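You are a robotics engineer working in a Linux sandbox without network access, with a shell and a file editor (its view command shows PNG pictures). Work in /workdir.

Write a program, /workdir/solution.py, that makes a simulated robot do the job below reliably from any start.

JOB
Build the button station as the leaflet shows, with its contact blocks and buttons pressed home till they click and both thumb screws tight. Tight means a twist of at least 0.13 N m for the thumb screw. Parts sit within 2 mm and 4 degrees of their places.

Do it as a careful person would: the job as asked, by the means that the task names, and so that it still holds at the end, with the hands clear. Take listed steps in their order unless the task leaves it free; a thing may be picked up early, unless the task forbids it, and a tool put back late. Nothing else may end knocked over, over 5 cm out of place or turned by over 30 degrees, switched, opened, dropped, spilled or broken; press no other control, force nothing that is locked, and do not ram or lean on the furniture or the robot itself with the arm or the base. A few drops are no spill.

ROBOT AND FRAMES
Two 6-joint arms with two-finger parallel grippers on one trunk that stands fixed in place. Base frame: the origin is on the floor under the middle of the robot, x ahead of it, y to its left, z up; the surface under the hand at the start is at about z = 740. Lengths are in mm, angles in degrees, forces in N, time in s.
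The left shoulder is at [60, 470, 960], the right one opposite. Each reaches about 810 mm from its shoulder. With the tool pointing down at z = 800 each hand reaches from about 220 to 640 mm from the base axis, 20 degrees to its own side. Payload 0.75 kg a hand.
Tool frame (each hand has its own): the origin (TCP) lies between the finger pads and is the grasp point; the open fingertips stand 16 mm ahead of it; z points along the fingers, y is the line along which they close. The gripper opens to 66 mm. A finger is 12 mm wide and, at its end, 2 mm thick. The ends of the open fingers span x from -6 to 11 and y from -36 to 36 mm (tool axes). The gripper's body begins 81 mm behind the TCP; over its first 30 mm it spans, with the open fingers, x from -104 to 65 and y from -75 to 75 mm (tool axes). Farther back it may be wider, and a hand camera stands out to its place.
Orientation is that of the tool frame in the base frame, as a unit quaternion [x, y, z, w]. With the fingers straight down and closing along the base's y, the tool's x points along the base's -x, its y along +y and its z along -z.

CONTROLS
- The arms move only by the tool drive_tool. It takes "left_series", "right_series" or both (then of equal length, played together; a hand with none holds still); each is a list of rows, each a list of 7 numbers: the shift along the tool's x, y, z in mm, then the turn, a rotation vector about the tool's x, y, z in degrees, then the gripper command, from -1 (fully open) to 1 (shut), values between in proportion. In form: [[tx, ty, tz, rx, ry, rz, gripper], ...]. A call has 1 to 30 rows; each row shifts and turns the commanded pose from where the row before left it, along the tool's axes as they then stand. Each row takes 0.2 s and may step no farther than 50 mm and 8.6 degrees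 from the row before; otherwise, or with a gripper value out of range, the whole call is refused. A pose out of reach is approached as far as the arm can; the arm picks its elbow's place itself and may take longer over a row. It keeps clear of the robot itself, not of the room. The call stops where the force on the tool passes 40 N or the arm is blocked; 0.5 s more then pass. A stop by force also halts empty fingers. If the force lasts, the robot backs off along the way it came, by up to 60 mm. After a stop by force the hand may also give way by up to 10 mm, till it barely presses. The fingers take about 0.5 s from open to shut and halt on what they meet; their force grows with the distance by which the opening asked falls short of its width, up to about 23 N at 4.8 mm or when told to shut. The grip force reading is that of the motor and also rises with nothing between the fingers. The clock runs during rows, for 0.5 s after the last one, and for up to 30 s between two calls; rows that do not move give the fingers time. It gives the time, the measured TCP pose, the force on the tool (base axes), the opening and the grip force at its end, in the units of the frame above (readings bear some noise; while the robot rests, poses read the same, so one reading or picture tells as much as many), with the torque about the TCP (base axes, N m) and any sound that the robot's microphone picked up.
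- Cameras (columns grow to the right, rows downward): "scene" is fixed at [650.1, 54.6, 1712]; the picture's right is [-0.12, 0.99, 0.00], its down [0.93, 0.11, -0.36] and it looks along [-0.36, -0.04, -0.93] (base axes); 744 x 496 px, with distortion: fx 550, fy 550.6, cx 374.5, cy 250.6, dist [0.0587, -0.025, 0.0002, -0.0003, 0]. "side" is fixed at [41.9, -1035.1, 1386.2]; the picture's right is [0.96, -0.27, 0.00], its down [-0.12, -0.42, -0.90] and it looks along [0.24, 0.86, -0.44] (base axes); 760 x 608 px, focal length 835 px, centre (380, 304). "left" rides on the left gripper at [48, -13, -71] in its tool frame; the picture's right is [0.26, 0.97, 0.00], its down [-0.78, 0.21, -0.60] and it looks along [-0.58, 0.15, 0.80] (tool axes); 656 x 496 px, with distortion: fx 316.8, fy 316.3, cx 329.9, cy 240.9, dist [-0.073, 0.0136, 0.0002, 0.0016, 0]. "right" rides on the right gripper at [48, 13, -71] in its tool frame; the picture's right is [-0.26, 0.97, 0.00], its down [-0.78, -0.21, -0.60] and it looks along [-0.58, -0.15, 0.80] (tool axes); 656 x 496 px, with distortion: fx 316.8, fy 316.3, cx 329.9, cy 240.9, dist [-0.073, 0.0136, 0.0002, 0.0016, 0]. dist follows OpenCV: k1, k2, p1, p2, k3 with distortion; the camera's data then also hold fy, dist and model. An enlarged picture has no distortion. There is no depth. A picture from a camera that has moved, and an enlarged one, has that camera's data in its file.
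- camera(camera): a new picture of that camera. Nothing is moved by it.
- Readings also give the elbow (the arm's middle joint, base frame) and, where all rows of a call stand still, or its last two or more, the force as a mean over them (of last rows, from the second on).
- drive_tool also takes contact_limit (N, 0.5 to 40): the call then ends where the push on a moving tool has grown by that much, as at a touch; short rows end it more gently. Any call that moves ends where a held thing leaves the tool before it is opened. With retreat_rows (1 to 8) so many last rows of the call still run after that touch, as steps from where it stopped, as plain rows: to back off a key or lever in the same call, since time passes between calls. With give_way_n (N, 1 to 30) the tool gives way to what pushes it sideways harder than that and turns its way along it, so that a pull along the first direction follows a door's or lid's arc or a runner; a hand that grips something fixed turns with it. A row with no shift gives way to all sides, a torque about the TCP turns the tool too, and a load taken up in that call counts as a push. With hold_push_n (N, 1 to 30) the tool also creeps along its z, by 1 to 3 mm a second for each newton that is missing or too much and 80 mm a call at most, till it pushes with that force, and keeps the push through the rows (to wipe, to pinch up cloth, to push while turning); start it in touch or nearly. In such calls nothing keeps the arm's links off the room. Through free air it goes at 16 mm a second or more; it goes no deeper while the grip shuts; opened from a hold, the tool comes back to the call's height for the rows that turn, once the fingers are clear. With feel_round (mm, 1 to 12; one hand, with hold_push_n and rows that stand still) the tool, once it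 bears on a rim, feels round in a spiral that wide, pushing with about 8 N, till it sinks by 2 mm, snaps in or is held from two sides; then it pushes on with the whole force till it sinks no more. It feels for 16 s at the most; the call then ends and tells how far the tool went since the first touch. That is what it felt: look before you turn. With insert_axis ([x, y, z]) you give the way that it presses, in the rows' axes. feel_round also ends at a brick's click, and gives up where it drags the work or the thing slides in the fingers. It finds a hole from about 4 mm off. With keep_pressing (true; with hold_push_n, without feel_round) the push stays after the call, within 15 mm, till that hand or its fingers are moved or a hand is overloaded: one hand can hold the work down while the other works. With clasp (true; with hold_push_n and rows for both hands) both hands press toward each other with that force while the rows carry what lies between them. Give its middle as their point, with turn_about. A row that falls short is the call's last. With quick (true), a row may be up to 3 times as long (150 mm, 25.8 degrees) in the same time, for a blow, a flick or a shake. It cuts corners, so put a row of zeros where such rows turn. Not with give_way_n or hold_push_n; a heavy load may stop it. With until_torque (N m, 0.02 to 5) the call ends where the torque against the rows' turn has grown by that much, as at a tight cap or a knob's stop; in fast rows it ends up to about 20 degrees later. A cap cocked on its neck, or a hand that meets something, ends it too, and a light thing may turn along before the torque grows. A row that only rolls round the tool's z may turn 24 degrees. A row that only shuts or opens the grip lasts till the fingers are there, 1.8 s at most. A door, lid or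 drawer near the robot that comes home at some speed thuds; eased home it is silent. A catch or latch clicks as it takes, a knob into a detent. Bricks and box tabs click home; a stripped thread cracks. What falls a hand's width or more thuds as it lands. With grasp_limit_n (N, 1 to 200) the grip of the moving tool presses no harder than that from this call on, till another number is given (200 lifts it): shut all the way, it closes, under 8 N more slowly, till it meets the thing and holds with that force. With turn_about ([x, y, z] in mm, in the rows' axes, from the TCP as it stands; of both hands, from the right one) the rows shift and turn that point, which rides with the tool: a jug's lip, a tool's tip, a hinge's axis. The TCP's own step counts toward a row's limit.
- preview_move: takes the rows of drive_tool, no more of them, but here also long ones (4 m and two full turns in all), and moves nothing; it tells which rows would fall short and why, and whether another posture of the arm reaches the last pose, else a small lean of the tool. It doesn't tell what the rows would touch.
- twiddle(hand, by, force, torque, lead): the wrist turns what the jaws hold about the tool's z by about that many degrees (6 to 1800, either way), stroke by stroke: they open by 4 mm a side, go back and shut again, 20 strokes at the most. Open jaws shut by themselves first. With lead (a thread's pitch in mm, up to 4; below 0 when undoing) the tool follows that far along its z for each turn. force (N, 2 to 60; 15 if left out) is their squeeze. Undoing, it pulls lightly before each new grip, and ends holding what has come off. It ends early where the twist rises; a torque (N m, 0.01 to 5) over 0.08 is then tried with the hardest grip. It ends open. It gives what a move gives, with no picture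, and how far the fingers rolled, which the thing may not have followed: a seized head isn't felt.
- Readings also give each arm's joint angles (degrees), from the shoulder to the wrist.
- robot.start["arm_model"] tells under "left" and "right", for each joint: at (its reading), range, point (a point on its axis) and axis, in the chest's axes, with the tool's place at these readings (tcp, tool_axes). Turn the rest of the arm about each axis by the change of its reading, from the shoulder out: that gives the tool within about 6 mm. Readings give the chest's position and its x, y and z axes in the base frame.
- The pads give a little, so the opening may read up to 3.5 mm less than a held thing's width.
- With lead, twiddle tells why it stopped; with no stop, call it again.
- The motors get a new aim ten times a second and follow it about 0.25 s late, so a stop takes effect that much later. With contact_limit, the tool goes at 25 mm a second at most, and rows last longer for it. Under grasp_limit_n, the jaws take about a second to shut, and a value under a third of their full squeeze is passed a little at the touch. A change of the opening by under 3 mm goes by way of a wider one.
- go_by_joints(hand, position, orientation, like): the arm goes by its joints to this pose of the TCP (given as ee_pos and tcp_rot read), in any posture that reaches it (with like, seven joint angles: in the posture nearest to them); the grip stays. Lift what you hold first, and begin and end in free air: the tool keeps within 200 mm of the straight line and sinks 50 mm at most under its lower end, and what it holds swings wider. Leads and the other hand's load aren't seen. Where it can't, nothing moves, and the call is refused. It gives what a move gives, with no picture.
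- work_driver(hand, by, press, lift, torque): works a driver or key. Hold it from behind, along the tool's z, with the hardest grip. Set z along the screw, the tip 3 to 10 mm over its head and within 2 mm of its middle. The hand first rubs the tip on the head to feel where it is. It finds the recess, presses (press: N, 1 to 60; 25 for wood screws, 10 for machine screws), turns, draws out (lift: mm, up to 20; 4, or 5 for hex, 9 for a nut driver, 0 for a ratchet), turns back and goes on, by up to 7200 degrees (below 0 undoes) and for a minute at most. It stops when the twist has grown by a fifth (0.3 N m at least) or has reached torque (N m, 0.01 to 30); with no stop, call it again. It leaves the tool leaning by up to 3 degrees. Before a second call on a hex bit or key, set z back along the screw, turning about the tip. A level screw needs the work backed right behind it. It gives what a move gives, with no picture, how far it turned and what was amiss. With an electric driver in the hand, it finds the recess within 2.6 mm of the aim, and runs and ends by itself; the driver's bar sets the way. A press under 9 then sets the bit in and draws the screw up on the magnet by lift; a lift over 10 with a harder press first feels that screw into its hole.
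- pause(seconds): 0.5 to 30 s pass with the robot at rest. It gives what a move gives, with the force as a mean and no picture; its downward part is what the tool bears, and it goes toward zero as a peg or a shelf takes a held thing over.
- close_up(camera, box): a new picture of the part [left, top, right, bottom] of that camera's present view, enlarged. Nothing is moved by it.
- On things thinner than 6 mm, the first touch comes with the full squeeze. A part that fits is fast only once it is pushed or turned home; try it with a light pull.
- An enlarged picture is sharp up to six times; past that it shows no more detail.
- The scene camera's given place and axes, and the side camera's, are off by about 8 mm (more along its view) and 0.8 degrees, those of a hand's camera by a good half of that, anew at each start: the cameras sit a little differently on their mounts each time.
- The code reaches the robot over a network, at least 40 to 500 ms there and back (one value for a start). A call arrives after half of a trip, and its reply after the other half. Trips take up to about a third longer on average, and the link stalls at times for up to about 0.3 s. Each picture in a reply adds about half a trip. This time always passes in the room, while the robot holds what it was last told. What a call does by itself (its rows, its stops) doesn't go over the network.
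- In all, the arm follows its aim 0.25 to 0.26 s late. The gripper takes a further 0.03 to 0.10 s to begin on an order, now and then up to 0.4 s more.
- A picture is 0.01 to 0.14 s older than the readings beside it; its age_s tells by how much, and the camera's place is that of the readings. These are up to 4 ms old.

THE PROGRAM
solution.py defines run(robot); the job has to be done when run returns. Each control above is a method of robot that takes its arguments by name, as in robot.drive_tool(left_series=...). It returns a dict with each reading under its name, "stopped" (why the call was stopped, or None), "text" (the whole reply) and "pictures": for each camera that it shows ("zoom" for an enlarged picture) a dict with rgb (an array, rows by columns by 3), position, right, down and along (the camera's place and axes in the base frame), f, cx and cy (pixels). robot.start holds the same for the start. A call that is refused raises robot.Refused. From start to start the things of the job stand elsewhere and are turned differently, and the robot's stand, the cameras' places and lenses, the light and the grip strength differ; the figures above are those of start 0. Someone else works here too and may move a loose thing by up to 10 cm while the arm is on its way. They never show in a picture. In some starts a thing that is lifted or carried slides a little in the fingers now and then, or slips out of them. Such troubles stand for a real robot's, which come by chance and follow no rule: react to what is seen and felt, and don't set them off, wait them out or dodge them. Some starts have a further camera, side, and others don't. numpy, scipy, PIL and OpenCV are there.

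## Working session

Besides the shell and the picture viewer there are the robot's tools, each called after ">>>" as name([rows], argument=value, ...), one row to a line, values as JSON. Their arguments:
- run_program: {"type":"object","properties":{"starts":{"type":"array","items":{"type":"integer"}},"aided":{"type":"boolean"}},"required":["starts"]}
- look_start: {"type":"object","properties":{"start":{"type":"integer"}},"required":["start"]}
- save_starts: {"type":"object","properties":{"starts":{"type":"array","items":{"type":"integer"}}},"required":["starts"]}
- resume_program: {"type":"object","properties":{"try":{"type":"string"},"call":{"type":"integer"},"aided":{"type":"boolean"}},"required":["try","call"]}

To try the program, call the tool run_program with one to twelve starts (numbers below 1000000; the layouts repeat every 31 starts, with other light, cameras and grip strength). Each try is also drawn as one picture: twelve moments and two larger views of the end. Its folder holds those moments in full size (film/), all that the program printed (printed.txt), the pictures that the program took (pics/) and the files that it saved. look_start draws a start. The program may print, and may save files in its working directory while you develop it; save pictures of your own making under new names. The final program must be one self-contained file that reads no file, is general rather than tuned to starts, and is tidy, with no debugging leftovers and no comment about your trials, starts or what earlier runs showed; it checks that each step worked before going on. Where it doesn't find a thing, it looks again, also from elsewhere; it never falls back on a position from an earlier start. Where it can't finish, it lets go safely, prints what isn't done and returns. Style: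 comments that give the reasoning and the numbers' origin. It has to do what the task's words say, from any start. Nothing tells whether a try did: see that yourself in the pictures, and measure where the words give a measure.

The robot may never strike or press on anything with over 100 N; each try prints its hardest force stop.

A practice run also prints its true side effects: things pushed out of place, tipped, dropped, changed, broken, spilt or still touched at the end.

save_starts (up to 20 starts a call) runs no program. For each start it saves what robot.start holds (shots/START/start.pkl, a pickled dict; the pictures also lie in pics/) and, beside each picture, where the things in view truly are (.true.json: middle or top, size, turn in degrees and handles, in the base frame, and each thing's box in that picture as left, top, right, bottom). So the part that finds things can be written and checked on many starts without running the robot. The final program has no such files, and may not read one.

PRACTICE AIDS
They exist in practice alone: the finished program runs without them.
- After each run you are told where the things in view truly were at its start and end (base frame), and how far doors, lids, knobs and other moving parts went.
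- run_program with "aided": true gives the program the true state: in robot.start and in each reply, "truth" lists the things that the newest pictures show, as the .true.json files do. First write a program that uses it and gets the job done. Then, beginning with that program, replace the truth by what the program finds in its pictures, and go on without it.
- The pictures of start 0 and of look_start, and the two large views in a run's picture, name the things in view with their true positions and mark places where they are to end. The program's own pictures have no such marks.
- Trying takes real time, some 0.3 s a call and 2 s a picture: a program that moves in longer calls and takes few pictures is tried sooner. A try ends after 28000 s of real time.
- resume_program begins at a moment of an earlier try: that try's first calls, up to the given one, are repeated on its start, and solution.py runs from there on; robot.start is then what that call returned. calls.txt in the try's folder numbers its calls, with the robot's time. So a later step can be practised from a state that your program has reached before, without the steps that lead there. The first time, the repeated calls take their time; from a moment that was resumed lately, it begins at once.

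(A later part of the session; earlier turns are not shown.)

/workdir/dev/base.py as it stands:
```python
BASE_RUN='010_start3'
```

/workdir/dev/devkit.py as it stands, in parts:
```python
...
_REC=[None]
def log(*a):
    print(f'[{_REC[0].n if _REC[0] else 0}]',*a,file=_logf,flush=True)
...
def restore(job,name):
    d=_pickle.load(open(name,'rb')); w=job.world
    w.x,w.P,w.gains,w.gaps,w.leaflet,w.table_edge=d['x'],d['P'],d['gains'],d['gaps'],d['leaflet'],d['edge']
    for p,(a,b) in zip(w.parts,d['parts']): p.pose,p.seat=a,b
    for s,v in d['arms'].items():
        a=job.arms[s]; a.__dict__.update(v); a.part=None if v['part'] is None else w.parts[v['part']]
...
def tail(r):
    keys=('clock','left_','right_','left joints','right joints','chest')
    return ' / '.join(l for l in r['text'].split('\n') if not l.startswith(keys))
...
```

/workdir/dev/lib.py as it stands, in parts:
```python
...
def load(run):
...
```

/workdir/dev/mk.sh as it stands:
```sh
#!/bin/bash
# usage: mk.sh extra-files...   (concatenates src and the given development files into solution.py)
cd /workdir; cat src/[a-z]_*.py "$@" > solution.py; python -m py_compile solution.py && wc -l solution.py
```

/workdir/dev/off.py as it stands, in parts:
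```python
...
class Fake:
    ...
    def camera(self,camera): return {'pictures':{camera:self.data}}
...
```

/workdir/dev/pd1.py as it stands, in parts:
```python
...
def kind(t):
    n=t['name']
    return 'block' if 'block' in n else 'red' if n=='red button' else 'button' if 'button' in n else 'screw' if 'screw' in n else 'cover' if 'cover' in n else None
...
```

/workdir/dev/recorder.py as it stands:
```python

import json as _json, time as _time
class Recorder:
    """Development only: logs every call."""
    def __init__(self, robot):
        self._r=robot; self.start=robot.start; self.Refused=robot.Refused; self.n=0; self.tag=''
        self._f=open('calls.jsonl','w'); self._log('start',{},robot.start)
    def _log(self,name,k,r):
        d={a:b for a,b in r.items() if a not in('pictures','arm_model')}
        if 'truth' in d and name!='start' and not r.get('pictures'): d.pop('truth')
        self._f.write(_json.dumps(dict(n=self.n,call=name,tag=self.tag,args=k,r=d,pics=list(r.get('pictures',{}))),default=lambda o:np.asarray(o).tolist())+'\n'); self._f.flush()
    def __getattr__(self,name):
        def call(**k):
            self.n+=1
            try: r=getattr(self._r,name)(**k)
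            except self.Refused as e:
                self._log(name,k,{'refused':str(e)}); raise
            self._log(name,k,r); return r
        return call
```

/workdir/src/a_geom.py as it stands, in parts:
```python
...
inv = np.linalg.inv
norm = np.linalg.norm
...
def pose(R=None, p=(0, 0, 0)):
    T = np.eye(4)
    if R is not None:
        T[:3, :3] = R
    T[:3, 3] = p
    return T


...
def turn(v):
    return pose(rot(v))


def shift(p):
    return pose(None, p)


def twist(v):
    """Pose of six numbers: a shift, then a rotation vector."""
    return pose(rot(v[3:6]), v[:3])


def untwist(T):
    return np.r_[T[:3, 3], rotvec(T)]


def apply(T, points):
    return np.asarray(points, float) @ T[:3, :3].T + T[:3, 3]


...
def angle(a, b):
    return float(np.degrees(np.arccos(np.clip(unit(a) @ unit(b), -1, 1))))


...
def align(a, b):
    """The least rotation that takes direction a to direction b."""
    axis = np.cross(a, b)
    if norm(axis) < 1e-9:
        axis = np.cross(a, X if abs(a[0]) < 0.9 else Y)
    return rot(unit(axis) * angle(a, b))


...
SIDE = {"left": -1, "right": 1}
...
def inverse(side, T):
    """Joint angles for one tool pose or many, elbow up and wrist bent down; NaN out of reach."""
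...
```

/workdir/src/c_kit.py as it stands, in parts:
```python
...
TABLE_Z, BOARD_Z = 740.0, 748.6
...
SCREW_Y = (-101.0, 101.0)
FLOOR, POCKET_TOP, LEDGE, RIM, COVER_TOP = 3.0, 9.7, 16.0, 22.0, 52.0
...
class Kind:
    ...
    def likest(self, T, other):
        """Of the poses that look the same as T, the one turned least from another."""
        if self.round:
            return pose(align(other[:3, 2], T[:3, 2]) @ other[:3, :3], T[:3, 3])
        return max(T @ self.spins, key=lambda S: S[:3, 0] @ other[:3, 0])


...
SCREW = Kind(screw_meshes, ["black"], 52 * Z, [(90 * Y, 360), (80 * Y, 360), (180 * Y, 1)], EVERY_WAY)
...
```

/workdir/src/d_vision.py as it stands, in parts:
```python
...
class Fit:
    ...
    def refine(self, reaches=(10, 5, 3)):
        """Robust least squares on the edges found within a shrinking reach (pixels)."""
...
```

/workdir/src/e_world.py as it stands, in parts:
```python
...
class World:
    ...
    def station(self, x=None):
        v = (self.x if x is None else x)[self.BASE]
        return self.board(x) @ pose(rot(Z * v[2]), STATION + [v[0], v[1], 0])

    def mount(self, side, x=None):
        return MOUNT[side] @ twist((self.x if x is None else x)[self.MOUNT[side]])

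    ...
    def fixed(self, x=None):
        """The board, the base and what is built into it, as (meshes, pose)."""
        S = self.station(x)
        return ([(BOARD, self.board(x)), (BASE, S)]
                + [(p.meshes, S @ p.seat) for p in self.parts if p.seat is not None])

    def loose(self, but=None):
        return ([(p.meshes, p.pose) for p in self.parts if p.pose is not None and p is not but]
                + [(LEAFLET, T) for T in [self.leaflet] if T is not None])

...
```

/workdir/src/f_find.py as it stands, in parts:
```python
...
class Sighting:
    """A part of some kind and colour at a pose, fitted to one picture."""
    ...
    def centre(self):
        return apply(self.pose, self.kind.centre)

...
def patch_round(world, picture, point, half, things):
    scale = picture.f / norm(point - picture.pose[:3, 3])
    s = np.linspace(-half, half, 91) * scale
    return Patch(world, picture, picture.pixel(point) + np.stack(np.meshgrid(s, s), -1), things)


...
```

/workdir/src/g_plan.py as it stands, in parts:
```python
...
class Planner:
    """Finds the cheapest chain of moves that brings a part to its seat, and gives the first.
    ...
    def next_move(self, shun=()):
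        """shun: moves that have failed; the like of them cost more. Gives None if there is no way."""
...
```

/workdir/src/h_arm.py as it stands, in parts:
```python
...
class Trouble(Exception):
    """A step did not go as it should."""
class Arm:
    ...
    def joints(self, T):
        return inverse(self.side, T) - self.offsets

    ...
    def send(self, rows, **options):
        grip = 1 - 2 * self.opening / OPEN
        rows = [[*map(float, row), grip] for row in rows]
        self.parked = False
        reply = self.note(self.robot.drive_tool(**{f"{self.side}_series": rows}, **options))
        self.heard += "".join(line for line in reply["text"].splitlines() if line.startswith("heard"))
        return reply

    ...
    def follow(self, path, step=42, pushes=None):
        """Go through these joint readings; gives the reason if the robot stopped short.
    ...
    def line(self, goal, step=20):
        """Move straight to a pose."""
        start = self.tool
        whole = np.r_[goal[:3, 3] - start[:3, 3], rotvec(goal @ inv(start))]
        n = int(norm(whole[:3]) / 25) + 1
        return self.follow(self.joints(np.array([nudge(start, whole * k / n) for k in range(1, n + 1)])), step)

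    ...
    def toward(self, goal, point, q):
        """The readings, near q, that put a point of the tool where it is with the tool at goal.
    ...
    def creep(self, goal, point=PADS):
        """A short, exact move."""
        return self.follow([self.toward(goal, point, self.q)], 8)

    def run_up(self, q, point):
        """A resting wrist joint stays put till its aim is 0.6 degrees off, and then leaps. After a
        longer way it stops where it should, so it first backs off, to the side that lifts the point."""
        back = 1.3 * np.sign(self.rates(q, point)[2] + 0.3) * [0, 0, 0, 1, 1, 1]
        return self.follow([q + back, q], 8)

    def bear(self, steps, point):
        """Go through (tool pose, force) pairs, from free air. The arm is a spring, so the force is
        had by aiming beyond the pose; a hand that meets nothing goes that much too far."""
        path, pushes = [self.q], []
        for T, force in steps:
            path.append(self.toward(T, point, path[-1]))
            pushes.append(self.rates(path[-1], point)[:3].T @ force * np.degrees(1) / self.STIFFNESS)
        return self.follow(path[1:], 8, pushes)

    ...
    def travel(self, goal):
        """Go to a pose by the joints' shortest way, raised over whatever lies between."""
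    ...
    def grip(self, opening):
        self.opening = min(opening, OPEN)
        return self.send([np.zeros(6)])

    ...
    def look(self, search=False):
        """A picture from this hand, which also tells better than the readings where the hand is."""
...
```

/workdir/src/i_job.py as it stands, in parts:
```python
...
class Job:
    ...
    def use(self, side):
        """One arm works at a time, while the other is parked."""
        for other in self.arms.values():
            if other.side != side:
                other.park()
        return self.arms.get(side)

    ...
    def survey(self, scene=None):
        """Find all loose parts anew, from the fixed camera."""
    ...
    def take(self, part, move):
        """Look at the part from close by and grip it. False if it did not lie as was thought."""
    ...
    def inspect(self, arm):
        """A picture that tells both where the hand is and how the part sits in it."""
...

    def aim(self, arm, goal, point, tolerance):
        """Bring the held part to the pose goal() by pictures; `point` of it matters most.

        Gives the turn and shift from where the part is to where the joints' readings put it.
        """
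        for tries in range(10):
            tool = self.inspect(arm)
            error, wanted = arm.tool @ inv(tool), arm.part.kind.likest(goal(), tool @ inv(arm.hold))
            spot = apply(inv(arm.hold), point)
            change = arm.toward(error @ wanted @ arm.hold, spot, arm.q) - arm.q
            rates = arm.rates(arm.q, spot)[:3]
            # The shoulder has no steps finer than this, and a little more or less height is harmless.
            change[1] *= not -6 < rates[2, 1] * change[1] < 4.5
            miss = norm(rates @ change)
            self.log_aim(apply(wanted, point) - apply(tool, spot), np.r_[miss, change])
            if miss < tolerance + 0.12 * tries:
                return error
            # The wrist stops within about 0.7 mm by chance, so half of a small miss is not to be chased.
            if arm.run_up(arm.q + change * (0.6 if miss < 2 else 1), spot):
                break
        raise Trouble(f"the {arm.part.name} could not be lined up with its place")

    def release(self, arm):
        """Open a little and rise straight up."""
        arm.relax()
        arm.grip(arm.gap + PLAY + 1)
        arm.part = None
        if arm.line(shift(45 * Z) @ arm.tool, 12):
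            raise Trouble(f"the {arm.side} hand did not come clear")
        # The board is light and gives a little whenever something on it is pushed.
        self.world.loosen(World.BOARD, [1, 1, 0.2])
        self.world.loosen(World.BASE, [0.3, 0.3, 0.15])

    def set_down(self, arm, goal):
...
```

```bash
cd /workdir; python - <<'EOF'
import re
p='src/i_job.py'; s=open(p).read()
old=s[s.index("    def aim(self, arm, goal, point, tolerance):"):s.index("    def release(self, arm):")]
new='''    def line_up(self, arm, sight, tolerance, slack=(6, 4.5)):
        """Correct the hand by pictures. sight() gives the tool's pose, the pose that it should have
        and the point of it that matters most. slack: by how much it may stay too high and too low.

        Gives the turn and shift from where the tool is to where the joints' readings put it.
        """
        for tries in range(10):
            tool, wanted, point = sight()
            error = arm.tool @ inv(tool)
            change = arm.toward(error @ wanted, point, arm.q) - arm.q
            rates = arm.rates(arm.q, point)[:3]
            # The shoulder cannot make small steps, and a little more or less height is harmless.
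            change[1] *= not -slack[0] < rates[2, 1] * change[1] < slack[1]
            miss = norm(rates @ change)
            self.log_aim(apply(wanted, point) - apply(tool, point), np.r_[miss, change])
            if miss < tolerance + 0.12 * tries:
                return error
            # The wrist stops within about 0.7 mm by chance, so half of a small miss is not to be chased.
            if arm.run_up(arm.q + change * (0.6 if miss < 2 else 1), point):
                break
        raise Trouble(f"the {arm.side} hand could not be lined up")

    def aim(self, arm, goal, point, tolerance):
        """Line the held part up with the pose goal(); `point` of it matters most."""
        def sight():
            tool = self.inspect(arm)
            return tool, arm.part.kind.likest(goal(), tool @ inv(arm.hold)) @ arm.hold, apply(inv(arm.hold), point)
        return self.line_up(arm, sight, tolerance)

'''
s=s.replace(old,new); open(p,'w').write(s)
p='src/h_arm.py'; s=open(p).read()
old=s[s.index("    def run_up(self, q, point):"):s.index("    def bear(self")]
new='''    def run_up(self, q, point):
        """A resting joint stays put till its aim is 0.6 degrees off, and then leaps. After a longer
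        way it stops where it should, so it first backs off, to the side that lifts the point."""
        back = 1.3 * np.sign(self.rates(q, point)[2] + 0.3) * [0, 0 < q[1] - self.q[1] < 0.8 or q[1] < self.q[1], 0, 1, 1, 1]
        return self.follow([q + back, q], 8)

'''
s=s.replace(old,new); open(p,'w').write(s)
EOF
cat > dev/x7.py <<'EOF'

def simple(job,part,seat,final):
    w=job.world
    for _ in range(5):
        if part.pose is None: job.survey()
        m=Planner(w,part,w.station()@seat).next_move()
        if not m: log('skip',part.name); return
        log(part.name,m.side,m.final,round(m.total,1),'tilt',round(angle(m.take[:3,2],-Z)),round(angle(m.put[:3,2],-Z)))
        ok=job.take(part,m); arm=job.arms[m.side]; log('took',ok,arm.gap)
        if not ok: continue
        if m.final:
            final(arm,part.kind.likest(seat,inv(w.station())@m.goal)); break
        job.set_down(arm,m.goal)

def truths(job,cam):
    r=job.robot.camera(camera=cam)
    log('truth',[(t['name'],t.get('middle'),t.get('turn')) for t in r.get('truth',[]) if 'station' in t['name'] and 'leaf' not in t['name'] or 'screw' in t['name']])

def run(robot):
    robot=_REC[0]=Recorder(robot); job=Job(robot); w=job.world
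    restore(job,'/workdir/runs/%s/world.pkl'%BASE_RUN)
    simple(job,w.cover,shift(LEDGE*Z),job.enter)
    for part,y,side in list(zip(w.screws,SCREW_Y,('right','left')))[:1]:
        simple(job,part,shift([0,y,20]),job.stand)
        arm=job.use(side); s=SIDE[side]
        def sight():
            pic=arm.look(); seat,part.seat=part.seat,None
            patch=patch_round(w,pic,apply(w.station()@seat,SCREW.centre),30,w.fixed()+w.loose()); f=Sighting(patch,SCREW,'black',w.station()@seat).refine(2,1)
            job.last=f.fit
            part.seat=shift([0,y,(inv(w.station())@f.pose)[2,3]]); log('screw',untwist(inv(w.station())@f.pose).round(1),f.support)
            tool=pic.pose@inv(w.mount(side))
            wanted=pose(align(tool[:3,2],-Z)@tool[:3,:3],[*f.centre[:2],BOARD_Z+60+16])
            return tool,wanted,12*Z
        poses=np.array([w.station()@shift([0,y,60])@turn(Z*a)@turn(180*Y)@shift(-16*Z) for a in range(0,360,5)])
        T=poses[np.abs(arm.joints(poses)[:,5]).argmin()]
        arm.opening=45; arm.travel(shift(30*Z)@T); _,T,_=sight()
        arm.creep(shift(12*Z)@T); arm.creep(T)
        job.line_up(arm,sight,0.6,(2.5,3.5))
        def roll(by,per=24,**kw):
            n=int(np.ceil(abs(by)/per)); row=np.array([0,0,0,0,0,by/n]); r=arm.send([row]*n,**kw)
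            for _ in range(n): arm.aim=arm.aim@twist(row)
            e=arm.q-inverse(side,arm.aim)
            log('roll',round(by),'e',e.round(1),'q5',arm.q[5],'Tz',r[side+'_torque'][2],'F',r[side+'_force'],'gap',arm.gap,r['stopped'] or '',tail(r)); return -s*e[5]
        arm.opening=31; roll(-160-s*arm.q[5])
        done=0
        for k in range(12):
            arm.grip(0); at=-160; z=part.seat[2,3]
            if z>11.3: roll(320); at=160
            lag=0
            while at<150 and lag<1.0:
                lag=roll(20); at+=20
            if lag>=1.0:
                for j in range(4):
                    if at<160: roll(5); at+=5
                log('Tz',[arm.send([np.zeros(6)])[side+'_torque'][2] for _ in range(5)])
                done+=1
            arm.grip(31); roll(-at); tool,T,_=sight(); log('centre',untwist(inv(T)@tool).round(1)); truths(job,side)
            if done: break
            roll(-160)
        for k in range(5):
            arm.grip(0)
            for j in range(7): roll(3)
            log('Tz',[arm.send([np.zeros(6)])[side+'_torque'][2] for _ in range(5)])
            arm.grip(31); roll(-21); tool,T,_=sight(); log('centre',untwist(inv(T)@tool).round(1)); truths(job,side)
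        arm.line(shift(40*Z)@arm.tool)
EOF
dev/mk.sh dev/recorder.py dev/devkit.py dev/base.py dev/x7.py; python -c "
import json;d=json.load(open('/workdir/shots/0/pics/000_scene.true.json'));print(d[:2] if isinstance(d,list) else list(d.items())[:2])" | cut -c1-900
```

```text
1878 solution.py
[('time_s', 0.0), ('things', [{'name': 'station cover', 'centre': [480.0, -30.0, 767.0], 'size': [232.0, 58.0, 36.0], 'yaw': -90.0, 'tilt': 0, 'foot_top_z': [749.0, 785.0], 'box': [267, 335, 409, 389]}, {'name': 'white contact block', 'centre': [292.0, 372.0, 755.0], 'size': [18.0, 34.0, 31.0], 'yaw': 10.0, 'tilt': 0, 'foot_top_z': [740.0, 771.0], 'box': [563, 279, 589, 295]}, {'name': 'green contact block', 'centre': [289.0, 313.0, 755.0], 'size': [18.0, 34.0, 31.0], 'yaw': -179.0, 'tilt': 0, 'foot_top_z': [740.0, 771.0], 'box': [531, 275, 554, 290]}, {'name': 'blue contact block', 'centre': [447.0, 268.0, 764.0], 'size': [18.0, 34.0, 31.0], 'yaw': 100.0, 'tilt': 0, 'foot_top_z': [749.0, 780.0], 'box': [507, 353, 525, 377]}, {'name': 'red contact block', 'centre': [511.0, 204.0, 764.0], 'size': [18.0, 34.0, 31.0], 'yaw': 135.0, 'tilt': 0, 'foot_top_z': [749.0, 780.0], 'box': [464, 387, 
```

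```bash
cd /workdir; python - <<'EOF'
p='dev/x7.py'; s=open(p).read()
s=s.replace("""log('truth',[(t['name'],t.get('middle'),t.get('turn')) for t in r.get('truth',[]) if 'station' in t['name'] and 'leaf' not in t['name'] or 'screw' in t['name']])""",
"""T=r.get('truth',[]); T=T.get('things',[]) if isinstance(T,dict) else T
    log('truth',[(t['name'][-5:],t.get('centre'),t.get('yaw'),t.get('tilt')) for t in T if 'base' in t['name'] or 'cover' in t['name'] or 'screw' in t['name']])""")
open(p,'w').write(s)
EOF
dev/mk.sh dev/recorder.py dev/devkit.py dev/base.py dev/x7.py
```

```text
1879 solution.py
```

>>> resume_program(try="010_start3", call=30, aided=true)

```text
start 3: the program crashed; ended at 123 s after 8 calls; force stops 0; side effects: none; picture: runs/023_start3/film.png
truly, at the start (base frame, mm): station cover middle [530.0, -30.0, 767.0], turned -90.0 degrees; white contact block middle [303.0, 302.0, 755.0], turned -59.0 degrees; green contact block middle [293.0, -107.0, 755.0], turned -81.0 degrees; blue contact block middle [610.0, 67.0, 760.0], turned -100.0 degrees; red contact block middle [523.0, 182.0, 764.0], turned 106.0 degrees; white button middle [592.0, -283.0, 763.0], turned -2.0 degrees; green button middle [398.0, -257.0, 763.0], turned 138.0 degrees; blue button middle [471.0, -224.0, 763.0], turned -56.0 degrees; red button middle [395.0, -183.0, 767.0], turned 33.0 degrees; thumb screw middle [418.0, 130.0, 759.0], turned -38.0 degrees; thumb screw middle [339.0, -235.0, 759.0], turned 51.0 degrees; station base middle [395.0, -21.0, 760.0], turned -90.0 degrees; station kit board middle [455.0, -30.0, 767.0], turned -90.0 degrees; button station leaflet middle [765.0, -5.0, 873.0], turned -82.0 degrees
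truly, at the end (base frame, mm): station cover middle [443.0, -19.0, 778.0], turned -88.0 degrees; white contact block middle [303.0, 302.0, 755.0], turned -59.0 degrees; green contact block middle [293.0, -107.0, 755.0], turned -81.0 degrees; blue contact block middle [610.0, 67.0, 760.0], turned -100.0 degrees; red contact block middle [523.0, 182.0, 764.0], turned 106.0 degrees; white button middle [592.0, -283.0, 763.0], turned -2.0 degrees; green button middle [398.0, -257.0, 763.0], turned 138.0 degrees; blue button middle [471.0, -224.0, 763.0], turned -56.0 degrees; red button middle [395.0, -183.0, 767.0], turned 33.0 degrees; thumb screw middle [418.0, 130.0, 759.0], turned -38.0 degrees; thumb screw middle [339.0, -235.0, 759.0], turned 51.0 degrees; station base middle [395.0, -21.0, 760.0], turned -90.0 degrees; station kit board middle [455.0, -30.0, 767.0], turned -90.0 degrees; button station leaflet middle [765.0, -5.0, 873.0], turned -82.0 degrees
Traceback (most recent call last):
  File "solution.py", line 1836, in run
    simple(job,w.cover,shift(LEDGE*Z),job.enter)
    ~~~~~~^^^^^^^^^^^^^^^^^^^^^^^^^^^^^^^^^^^^^^
  File "solution.py", line 1825, in simple
    final(arm,part.kind.likest(seat,inv(w.station())@m.goal)); break
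    ~~~~~^^^^^^^^^^^^^^^^^^^^^^^^^^^^^^^^^^^^^^^^^^^^^^^^^^^^
  File "solution.py", line 1716, in enter
    arm.travel(at(hover + 14, 1, 1) @ arm.hold)
    ~~~~~~~~~~^^^^^^^^^^^^^^^^^^^^^^^^^^^^^^^^^
  File "solution.py", line 1434, in travel
    raise Trouble(f"the {self.side} arm was stopped on its way: {stopped}")
<run_path>.Trouble: the right arm was stopped on its way: stopped in row 10 (right hand): the held thing left the tool; the commanded pose is now the measured one
```

```bash
cd /workdir; ls runs/023_start3/film; cat runs/023_start3/log.txt; python - <<'EOF'
import json
for l in open('runs/023_start3/calls.jsonl'):
    c=json.loads(l); r=c['r']
    if c['n']>5: print(c['n'],c['call'],len(c['args'].get('right_series',[])),r.get('right_ee_pos'),r.get('right_finger_gap'),r.get('right_force'),r['text'].split('\n')[-2:])
EOF
```

```text
00_106s.png
01_106s.png
02_113s.png
03_113s.png
04_113s.png
05_113s.png
06_120s.png
07_120s.png
08_120s.png
09_120s.png
10_123s.png
11_123s.png
[0] cover right True 5.6 tilt 25 25
[2] learn right  True sup 0.69 n 472 chi 2.3 moved [-0.2 -0.1 -0.1 -0.1  0.1  0. ] board [458.5 -34.5  -0.1  -0.1  -0.1  -0. ] 0.1s
[6] take off [-0.3 -0.7  1.7  1.1  0.   0.2]
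[7] took True 57.5
6 drive_tool 1 [536.9, -42.6, 789.9] 66.0 [-6.8, -5.6, 1.5] ['chest position: [0.0, 0.1, 960.1]', 'chest axes: [[1.0, 0.0, 0.0], [0.0, 1.0, 0.0], [0.0, 0.0, 1.0]]']
7 drive_tool 1 [538.0, -41.9, 790.2] 57.5 [0.7, 0.2, 1.8] ['chest position: [0.0, 0.1, 960.1]', 'chest axes: [[1.0, 0.0, 0.0], [0.0, 1.0, 0.0], [0.0, 0.0, 1.0]]']
8 drive_tool 10 [396.3, -47.5, 827.7] 0.0 [-1.1, -0.5, 0.1] ['chest axes: [[1.0, 0.0, 0.0], [0.0, 1.0, 0.0], [0.0, 0.0, 1.0]]', 'stopped in row 10 (right hand): the held thing left the tool; the commanded pose is now the measured one']
```

View /workdir/runs/023_start3/film.png

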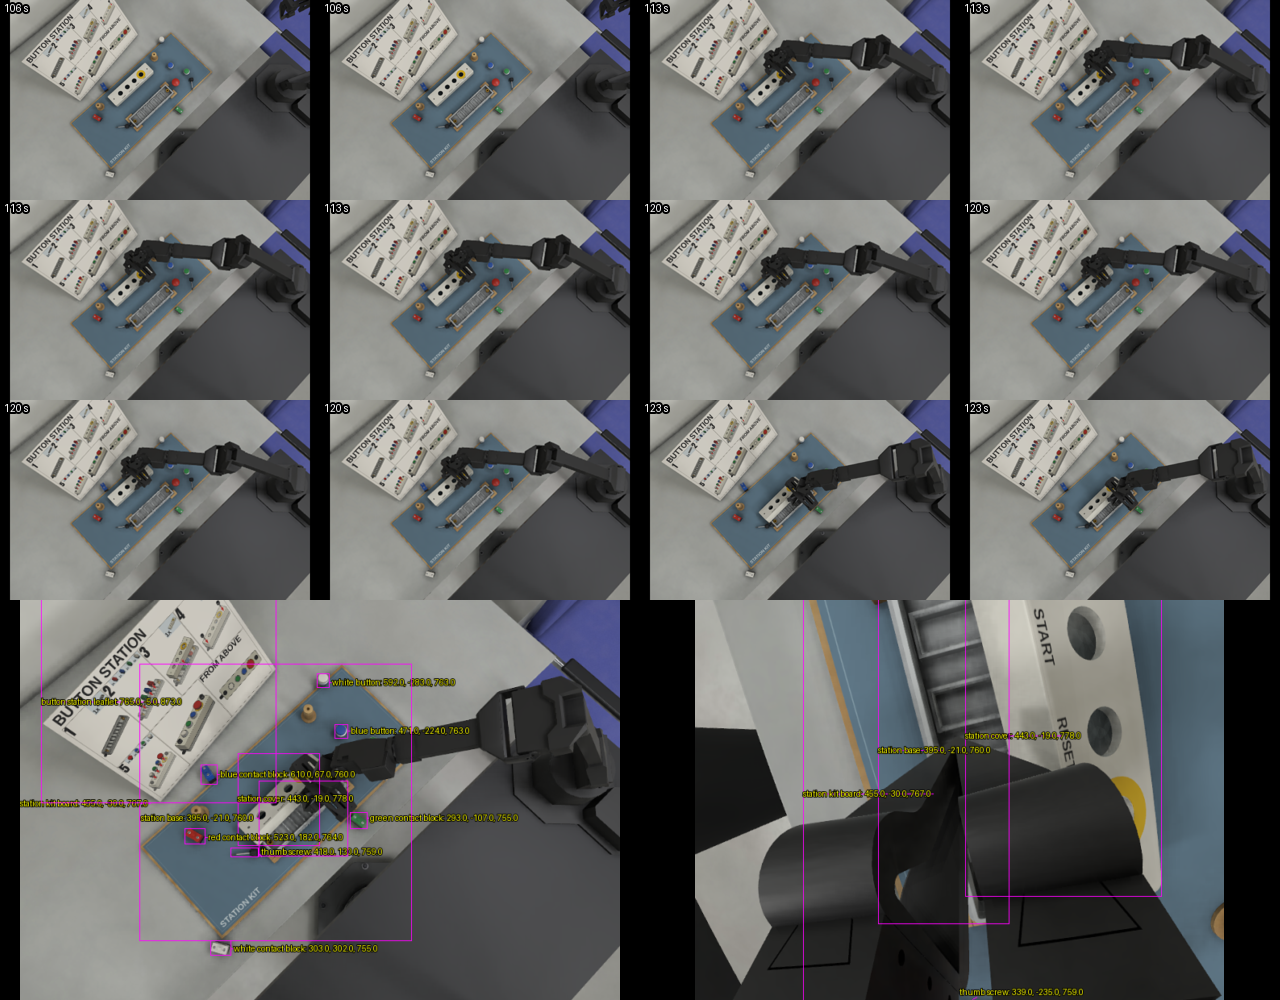

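>>> resume_program(try="010_start3", call=30, aided=true)

```text
start 3: the program ran to its end; ended at 373 s after 219 calls; force stops 0; side effects: none; picture: runs/024_start3/film.png
truly, at the start (base frame, mm): station cover middle [530.0, -30.0, 767.0], turned -90.0 degrees; white contact block middle [303.0, 302.0, 755.0], turned -59.0 degrees; green contact block middle [293.0, -107.0, 755.0], turned -81.0 degrees; blue contact block middle [610.0, 67.0, 760.0], turned -100.0 degrees; red contact block middle [523.0, 182.0, 764.0], turned 106.0 degrees; white button middle [592.0, -283.0, 763.0], turned -2.0 degrees; green button middle [398.0, -257.0, 763.0], turned 138.0 degrees; blue button middle [471.0, -224.0, 763.0], turned -56.0 degrees; red button middle [395.0, -183.0, 767.0], turned 33.0 degrees; thumb screw middle [418.0, 130.0, 759.0], turned -38.0 degrees; thumb screw middle [339.0, -235.0, 759.0], turned 51.0 degrees; station base middle [395.0, -21.0, 760.0], turned -90.0 degrees; station kit board middle [455.0, -30.0, 767.0], turned -90.0 degrees; button station leaflet middle [765.0, -5.0, 873.0], turned -82.0 degrees
truly, at the end (base frame, mm): station cover middle [395.0, -31.0, 783.0], turned -90.0 degrees; white contact block middle [303.0, 302.0, 755.0], turned -59.0 degrees; green contact block middle [293.0, -107.0, 755.0], turned -81.0 degrees; blue contact block middle [610.0, 67.0, 760.0], turned -99.0 degrees; red contact block middle [523.0, 182.0, 764.0], turned 106.0 degrees; white button middle [592.0, -283.0, 763.0], turned -2.0 degrees; green button middle [398.0, -257.0, 763.0], turned 138.0 degrees; blue button middle [471.0, -224.0, 763.0], turned -56.0 degrees; red button middle [395.0, -183.0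, 767.0], turned 33.0 degrees; thumb screw middle [418.0, 130.0, 759.0], turned -38.0 degrees; thumb screw middle [394.0, -131.0, 788.0], turned 20.0 degrees; station base middle [395.0, -21.0, 760.0], turned -90.0 degrees; station kit board middle [455.0, -30.0, 767.0], turned -90.0 degrees; button station leaflet middle [765.0, -5.0, 873.0], turned -82.0 degrees
```

```bash
cd /workdir; grep -v learn runs/024_start3/log.txt | sed -e 's/ F \[[^]]*\]//' -e 's/ e \[[^]]* \([-0-9.]* *\)\] q5/ e5 \1 q5/' | awk '/roll 20|roll 5 |roll 3 /{printf "%s(%s,%s) ", $3,$5,$9; next}{print}' | cut -c1-420
```

```text
[0] cover right True 5.6 tilt 25 25
[6] take off [ 0.3  0.2 -1.4  0.6 -0.3  0. ]
[7] took True 57.7
[9] aim [ 4.7  2.9 -9.2] [10.8  0.   1.1  0.   0.7 -2.2 -1.2] sup 0.85
[11] aim [-0.8  0.3 -4.9] [ 1.7  0.   0.   0.   0.6 -0.3 -0.6] sup 0.85
[13] aim [-0.9 -1.2 -4.1] [ 0.3  0.   0.   0.   0.1  0.  -0.3] sup 0.85
[15] entered cover [ 1.3  1.4  1.8  0.1 -0.4  0.1]  e [ 0.4 -0.4  1.  -0.1  0.3  0.5] sup 0.86
[18] first thumb screw right True 8.6 tilt 25 65
[25] take off [ 0.1  1.2  1.1 -0.6 -0.2  0.3]
[26] took True 18.2
[28] aim [  2.8   4.5 -13.4] [14.3  0.   2.1  0.  -2.1 -1.   3.4] sup 0.75
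[30] aim [-0.1 -0.4 -0.4] [ 0.3  0.   0.   0.  -0.1 -0.1 -0.9] sup 0.80
[32] entered first thumb screw [-0.5 -0.2 -1.  -0.1  0.1  0.3]  e [-0.1 -0.   0.7  0.6  0.1 -0.6] sup 0.81
[34] entered first thumb screw [ 0.1 -0.6 -0.7 -0.6  0.2  0.5]  e [-0.   0.2  0.6  0.5  0.3 -0.6] sup 0.79
[39] screw [  -0.2 -101.3   14.2    0.1   -0.2    1.8] 0.8071067165004969
[42] screw [  -0.2 -101.3   13.9    0.    -0.1   -1.1] 0.737744059964427
[42] aim [-0.4 -1.2 -0.2] [ 1.2  0.   0.   0.  -0.2  0.3  0.1] sup 0.74
[44] screw [  -0.1 -101.2   13.8    0.    -0.1    1.8] 0.7267622558795169
[44] aim [2.  2.2 3.5] [ 4.6  0.  -0.4  0.   0.  -0.5 -0. ] sup 0.73
[46] screw [  -0.1 -101.2   13.7    0.    -0.1   -0.1] 0.742268450940259
[46] aim [-1.1 -1.  -3.1] [3.4 0.  0.4 0.  0.  0.2 0. ] sup 0.74
[48] screw [  -0.  -101.2   13.6    0.    -0.1   -1.9] 0.7611861078489837
[48] aim [ 0.2 -0.7 -1.4] [ 0.7  0.   0.   0.  -0.2 -0.   0.1] sup 0.76
[49] roll -161 e5 0.3 q5 -159.9 Tz -0.02 gap 31.3  
[51] roll 320 e5 -0.8 q5 159.0 Tz 0.05 gap 18.3  
[53] roll -160 e5 0.2 q5 0.0 Tz -0.04 gap 31.2  
[54] screw [  -0.2 -101.1   13.4    0.1   -0.1   -2.5] 0.7367977964902327
[54] centre [-0.3 -0.3  1.4  0.3  1.2  0. ]
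[55] truth [('cover', [396.0, -29.0, 783.0], -90.0, 0), ('screw', [418.0, 130.0, 759.0], -38.0, 90), ('screw', [396.0, -131.0, 792.0], 106.0, 0), (' base', [396.0, -21.0, 760.0], -90.0, 0)]
[56] roll -160 e5 0.3 q5 -159.9 Tz 0.02 gap 31.2  
[58] roll 320 e5 -0.3 q5 159.5 Tz 0.01 gap 18.3  
[60] roll -160 e5 0.2 q5 0.0 Tz -0.01 gap 31.1  
[61] screw [  -0.1 -101.    12.7    0.1   -0.1    1.6] 0.7569905188576067
[61] centre [ 0.2  0.3  2.   0.4  1.4 -0. ]
[62] truth [('cover', [396.0, -30.0, 783.0], -90.0, 0), ('screw', [418.0, 130.0, 759.0], -38.0, 90), ('screw', [396.0, -131.0, 791.0], 143.0, 0), (' base', [396.0, -21.0, 760.0], -90.0, 0)]
[63] roll -160 e5 0.2 q5 -160.0 Tz 0.02 gap 31.1  
[65] roll 320 e5 -0.7 q5 159.1 Tz 0.03 gap 18.9  
[67] roll -160 e5 0.4 q5 0.2 Tz 0.02 gap 30.3  
[68] screw [  -0.8 -101.1   12.3    0.1   -0.    -2. ] 0.7437430679500457
[68] centre [-0.7 -0.4  2.4  0.3  1.4  0. ]
[69] truth [('cover', [395.0, -30.0, 783.0], -90.0, 0), ('screw', [418.0, 130.0, 759.0], -38.0, 90), ('screw', [395.0, -131.0, 791.0], -178.0, 0), (' base', [395.0, -21.0, 760.0], -90.0, 0)]
[70] roll -160 e5 0.6 q5 -159.6 Tz -0.05 gap 30.3  
[72] roll 320 e5 -0.2 q5 159.6 Tz -0.02 gap 18.2  
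[74] roll -160 e5 0.5 q5 0.3 Tz 0.02 gap 31.3  
[75] screw [  -1.4 -101.2   11.8    0.1   -0.1   -2.1] 0.7105090705478927
[75] centre [-0.8 -0.7  2.8  0.4  1.5 -0. ]
[76] truth [('cover', [395.0, -30.0, 783.0], -90.0, 0), ('screw', [418.0, 130.0, 759.0], -38.0, 90), ('screw', [394.0, -131.0, 790.0], -131.0, 0), (' base', [395.0, -21.0, 760.0], -90.0, 0)]
[77] roll -160 e5 0.3 q5 -159.9 Tz 0.01 gap 31.3  
[79] roll 320 e5 -0.4 q5 159.4 Tz 0.02 gap 18.4  
[81] roll -160 e5 0.3 q5 0.1 Tz -0.01 gap 31.2  
[82] screw [  -0.9 -101.8   11.     0.1   -0.    -2.6] 0.7213797198068316
[82] centre [-0.8  0.2  3.3  0.2  1.5  0. ]
[83] truth [('cover', [395.0, -31.0, 783.0], -90.0, 0), ('screw', [418.0, 130.0, 759.0], -38.0, 90), ('screw', [395.0, -132.0, 789.0], -95.0, 0), (' base', [395.0, -22.0, 760.0], -90.0, 0)]
[84] roll -160 e5 0.5 q5 -159.7 Tz 0.02 gap 31.2  
20(-0.7,0.0) 20(-0.5,-0.01) 20(-0.6,0.0) 20(-0.6,0.02) 20(-0.7,0.04) 20(-0.5,-0.01) 20(-0.5,-0.01) 20(-0.1,-0.01) 20(-0.3,0.01) 20(-0.5,0.0) 20(-0.4,0.01) 20(-0.6,0.04) 20(-0.4,-0.01) 20(-0.2,-0.01) 20(-0.4,0.06) 20(-0.6,0.03) [103] roll -160 e5 0.2 q5 0.0 Tz 0.01 gap 30.7  
[104] screw [  -1.  -101.2   10.5    0.1   -0.    -1.2] 0.7193696303241449
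[104] centre [-0.4 -0.5  3.3  0.2  1.7 -0. ]
[105] truth [('cover', [395.0, -30.0, 783.0], -90.0, 0), ('screw', [418.0, 130.0, 759.0], -38.0, 90), ('screw', [395.0, -131.0, 788.0], -55.0, 0), (' base', [395.0, -21.0, 760.0], -90.0, 0)]
[106] roll -160 e5 0.3 q5 -159.9 Tz -0.03 gap 30.7  
20(-0.8,0.0) 20(-0.4,0.0) 20(-0.7,-0.01) 20(-0.9,0.02) 20(-0.5,-0.01) 20(-0.7,0.03) 20(-0.3,0.04) 20(-0.9,0.01) 20(-0.6,0.0) 20(-0.5,0.01) 20(-0.7,0.0) 20(-0.4,0.01) 20(-1.5,0.13) 5(-1.6,0.19) 5(-1.7,0.19) 5(-1.8,0.24) 5(q5,gap) [129] Tz [0.18, 0.13, 0.12, 0.09, 0.11]
[131] roll -120 e5 0.4 q5 0.2 Tz 0.03 gap 31.3  
[132] screw [  -1.2 -100.8   10.2    0.2   -0.1   -0.2] 0.7123571299623488
[132] centre [-0.9 -0.8  3.7  0.3  1.5  0. ]
[133] truth [('cover', [395.0, -30.0, 783.0], -90.0, 0), ('screw', [418.0, 130.0, 759.0], -38.0, 90), ('screw', [394.0, -130.0, 788.0], 36.0, 0), (' base', [395.0, -20.0, 760.0], -90.0, 0)]
3(-1.9,0.26) 3(-2.2,0.26) 3(-2.1,0.25) 3(q5,gap) 3(-1.7,0.19) 3(-1.6,0.19) 3(-1.5,0.14) [146] Tz [0.12, 0.11, 0.11, 0.1, 0.09]
[148] roll -21 e5 0.3 q5 0.1 Tz 0.01 gap 30.7  
[149] screw [  -1.2 -101.1   10.2    0.1   -0.    -0.5] 0.7206153722325829
[149] centre [-0.7 -0.6  3.4  0.1  1.8 -0. ]
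[150] truth [('cover', [395.0, -30.0, 783.0], -90.0, 0), ('screw', [418.0, 130.0, 759.0], -38.0, 90), ('screw', [394.0, -131.0, 788.0], 30.0, 0), (' base', [395.0, -21.0, 760.0], -90.0, 0)]
3(-1.6,0.12) 3(-2.2,0.25) 3(-2.3,0.25) 3(-2.4,0.29) 3(-1.4,0.19) 3(-1.8,0.23) 3(-1.3,0.19) [163] Tz [0.16, 0.14, 0.14, 0.16, 0.15]
[165] roll -21 e5 0.6 q5 0.4 Tz 0.02 gap 30.5  
[166] screw [  -1.1 -101.3   10.3    0.    -0.    -0.9] 0.7201843355604362
[166] centre [-0.3 -0.3  3.4  0.3  1.9  0. ]
[167] truth [('cover', [395.0, -30.0, 783.0], -90.0, 0), ('screw', [418.0, 130.0, 759.0], -38.0, 90), ('screw', [394.0, -131.0, 788.0], 27.0, 0), (' base', [395.0, -21.0, 760.0], -90.0, 0)]
3(-1.2,0.1) 3(-1.3,0.18) 3(-1.9,0.26) 3(-2.2,0.31) 3(-2.3,0.28) 3(q5,gap) 3(-1.7,0.16) [180] Tz [0.18, 0.16, 0.13, 0.1, 0.13]
[182] roll -21 e5 0.4 q5 0.2 Tz 0.0 gap 30.5  
[183] screw [  -1.  -101.3   10.2    0.1   -0.    -1. ] 0.7259125138986934
[183] centre [-0.9 -0.1  3.4  0.1  1.7  0. ]
[184] truth [('cover', [395.0, -30.0, 783.0], -90.0, 0), ('screw', [418.0, 130.0, 759.0], -38.0, 90), ('screw', [394.0, -131.0, 788.0], 24.0, 0), (' base', [395.0, -21.0, 760.0], -90.0, 0)]
3(-1.3,0.1) 3(-0.9,0.08) 3(-1.5,0.13) 3(-1.8,0.22) 3(-2.1,0.28) 3(-1.8,0.24) 3(-1.7,0.21) [197] Tz [0.23, 0.15, 0.16, 0.15, 0.13]
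[199] roll -21 e5 0.4 q5 0.2 Tz -0.01 gap 30.9  
[200] screw [  -1.  -101.3   10.2    0.    -0.    -0.9] 0.7388825095170596
[200] centre [-0.8 -0.4  3.1  0.2  1.8 -0. ]
[201] truth [('cover', [395.0, -30.0, 783.0], -90.0, 0), ('screw', [418.0, 130.0, 759.0], -38.0, 90), ('screw', [394.0, -131.0, 788.0], 22.0, 0), (' base', [395.0, -21.0, 760.0], -90.0, 0)]
3(q5,gap) 3(-0.9,0.09) 3(-1.3,0.12) 3(-1.6,0.22) 3(-2.3,0.3) 3(-2.4,0.32) 3(q5,gap) [214] Tz [0.22, 0.19, 0.17, 0.16, 0.16]
[216] roll -21 e5  q5 -0.2 Tz 0.02 gap 31.5  
[217] screw [  -0.9 -101.4   10.3    0.    -0.    -0.9] 0.7148514444839524
[217] centre [-1.2 -0.5  2.9  0.1  1.8  0. ]
[218] truth [('cover', [395.0, -31.0, 783.0], -90.0, 0), ('screw', [418.0, 130.0, 759.0], -38.0, 90), ('screw', [394.0, -131.0, 788.0], 20.0, 0), (' base', [395.0, -21.0, 760.0], -90.0, 0)]
```

```bash
cd /workdir; cat dev/pl1.py dev/pl2.py; cat dev/mont.py
```

```text
exec(open('/workdir/dev/det1.py').read().split("if __name__")[0])
TR=pickle.load(open('/workdir/dev/truth.pkl','rb'))
LF=pickle.load(open('/workdir/dev/leaflets.pkl','rb'))
def world_of(k,rng):
    w=World(None); tr=TR[k]; B=[t for t in tr if 'board' in t['name']][0]['centre']; w.x[:2]=B[:2]; w.table_edge=B[0]+TABLE_EDGE
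    w.leaflet=w.board()@LF[k if k!=28 else 0]; sc=list(w.screws)
    for t in tr:
        kc=truth_kind(t)
        if not kc: continue
        kind,col=kc; p=sc.pop() if kind is SCREW else [p for p in w.parts if p.kind is kind and p.colour==col][0]
        if kind is COVER: R=rot(Z*(t['yaw']+90))
        elif kind is BLOCK and t['tilt']>60: R=rot(Z*t['yaw'])@rot(90*X)
        elif kind is BLOCK:
            loc=np.array(t['centre'][:2])-B[:2]; i=(BOARD_HALF-abs(loc)).argmin(); R=rot(np.cross(Z,np.eye(3)[i]*np.sign(loc[i]))*t['tilt'])@rot(Z*(t['yaw']+90))
        else: R=rot(Z*(t['yaw']-90))@rot(Y*t['tilt'])
        mid=(kind.points.min(0)+kind.points.max(0))/2
        xy=np.array(t['centre'][:2])+(R@(kind.centre-mid))[:2]
        p.pose=kind.resting(R,xy,round(t['foot_top_z'][0])-.4 if kind is not SCREW or t['tilt']>100 else t['centre'][2]-9.75 if abs(t['tilt']-90)<1 else w.level(xy))
    return w
def seat_of(w,p):
    return shift([0,SLOT_Y[p.colour],FLOOR]) if p.kind is BLOCK else shift(LEDGE*Z) if p.kind is COVER else shift([0,SCREW_Y[w.screws.index(p)],24]) if p.kind is SCREW else shift([0,SLOT_Y[p.colour],38])
if __name__=='__main__':
  for k in map(int,sys.argv[1:]):
    rng=np.random.default_rng(k); w=world_of(k,rng); out=[]; t0=time.time()
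    for p in w.parts:
        seat=seat_of(w,p); s=''
        for i in range(6):
            pl=Planner(w,p,w.station()@seat); m=pl.next_move()
            if m is None: s+='FAIL'+str((int(np.isfinite(pl.start(())[0]).sum()),int(np.isfinite(pl.table(pl.seat[None])[0]+pl.fitting).sum()),p.centre[:2].round().tolist(),round(angle(p.pose[:3,2],Z)))).replace(' ','').replace('.0',''); break
            if i==0: c=m.total
            s+=m.side[0].upper() if not m.final else m.side[0]
            p.pose=m.goal
            if m.final: s+=f'{c:.0f}'; break
        p.pose=None; p.seat=seat if p.kind is not SCREW else seat@shift(-14*Z); out.append(s)
    print(k,w.x[:2],' '.join(out),round(time.time()-t0))
exec(open('/workdir/dev/pl1.py').read().split("if __name__=='__main__':\n  for k")[0])
cases=[(0,601,34),(2,625,259),(4,589,-48),(7,613,83),(11,629,76),(13,667,72),(13,398,80),(15,607,4),(17,607,-130),(26,655,-219)]
ims=[]
for k,x,y in cases:
    w=world_of(k,None); p=min(w.parts,key=lambda p:norm(p.centre[:2]-[x,y]))
    for o in w.parts[:w.parts.index(p)]: o.pose=None; o.seat=seat_of(w,o)
    a=np.isfinite(Planner(w,p,w.station()).start(())[0]).sum(); L=w.leaflet
    T=Terrain(w,p); im=cv2.applyColorMap(np.clip((T.bare-735)*4,0,255).astype(np.uint8),cv2.COLORMAP_JET)
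    for q in apply(p.pose,p.kind.points): im[int((q[1]+800)/2),int(q[0]/2)]=255
    ims.append(cv2.resize(im[int(y/2)+400-70:int(y/2)+470,x//2-70:x//2+70],None,fx=2.5,fy=2.5,interpolation=0))
    res=[]
    for d in (5,10,20,40,400):
        w.leaflet=L@shift(d*X); res.append(int(np.isfinite(Planner(w,p,w.station()).start(())[0]).sum()))
    print(k,p.name,apply(inv(L),p.centre).round(),a,res,[round(norm((p.centre-shoulder(s))[:2])) for s in SIDE])
grid(ims,5)
import sys, cv2, numpy as np
# usage: mont.py out cols scale files...
out=sys.argv[1]; cols=int(sys.argv[2]); sc=float(sys.argv[3])
ims=[]
for f in sys.argv[4:]:
    im=cv2.imread(f)
    im=cv2.resize(im,None,fx=sc,fy=sc,interpolation=cv2.INTER_AREA if sc<1 else cv2.INTER_CUBIC)
    cv2.putText(im,f.split('/')[-1][:-4],(3,14),0,0.5,(0,255,255),1)
    ims.append(im)
h=max(i.shape[0] for i in ims); w=max(i.shape[1] for i in ims)
rows=(len(ims)+cols-1)//cols
S=np.zeros((rows*h,cols*w,3),np.uint8)
for k,im in enumerate(ims):
    S[k//cols*h:k//cols*h+im.shape[0],k%cols*w:k%cols*w+im.shape[1]]=im
cv2.imwrite(out,S)
```

```bash
cd /workdir; export OMP_NUM_THREADS=1; time python dev/pl2.py
```

```text
0 first thumb screw [-7. 36. 10.] 0 [0, 0, 3, 4, 4] [695, 739]
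2 second thumb screw [-125.  215.   19.] 0 [0, 0, 0, 0, 0] [603, 922]
4 blue contact block [-76. -48.  24.] 0 [0, 0, 0, 0, 0] [740, 677]
7 second thumb screw [-57.  47.  10.] 0 [0, 0, 0, 0, 0] [675, 782]
11 blue contact block [-45. 131.   8.] 0 [0, 0, 0, 0, 0] [692, 789]
13 white contact block [-63. -37.   8.] 0 [0, 0, 0, 0, 0] [726, 814]
13 first thumb screw [-331.  -57.   19.] 0 [0, 0, 0, 0, 0] [517, 645]
15 blue button [-15. -55.  11.] 0 [1, 1, 1, 1, 1] [719, 724]
17 second thumb screw [-77. -72.  10.] 0 [0, 0, 0, 0, 0] [811, 644]
26 red button [ -13. -127.   12.] 0 [0, 0, 0, 0, 0] [910, 646]
real	0m7.279s
user	0m6.598s
sys	0m0.462s
```

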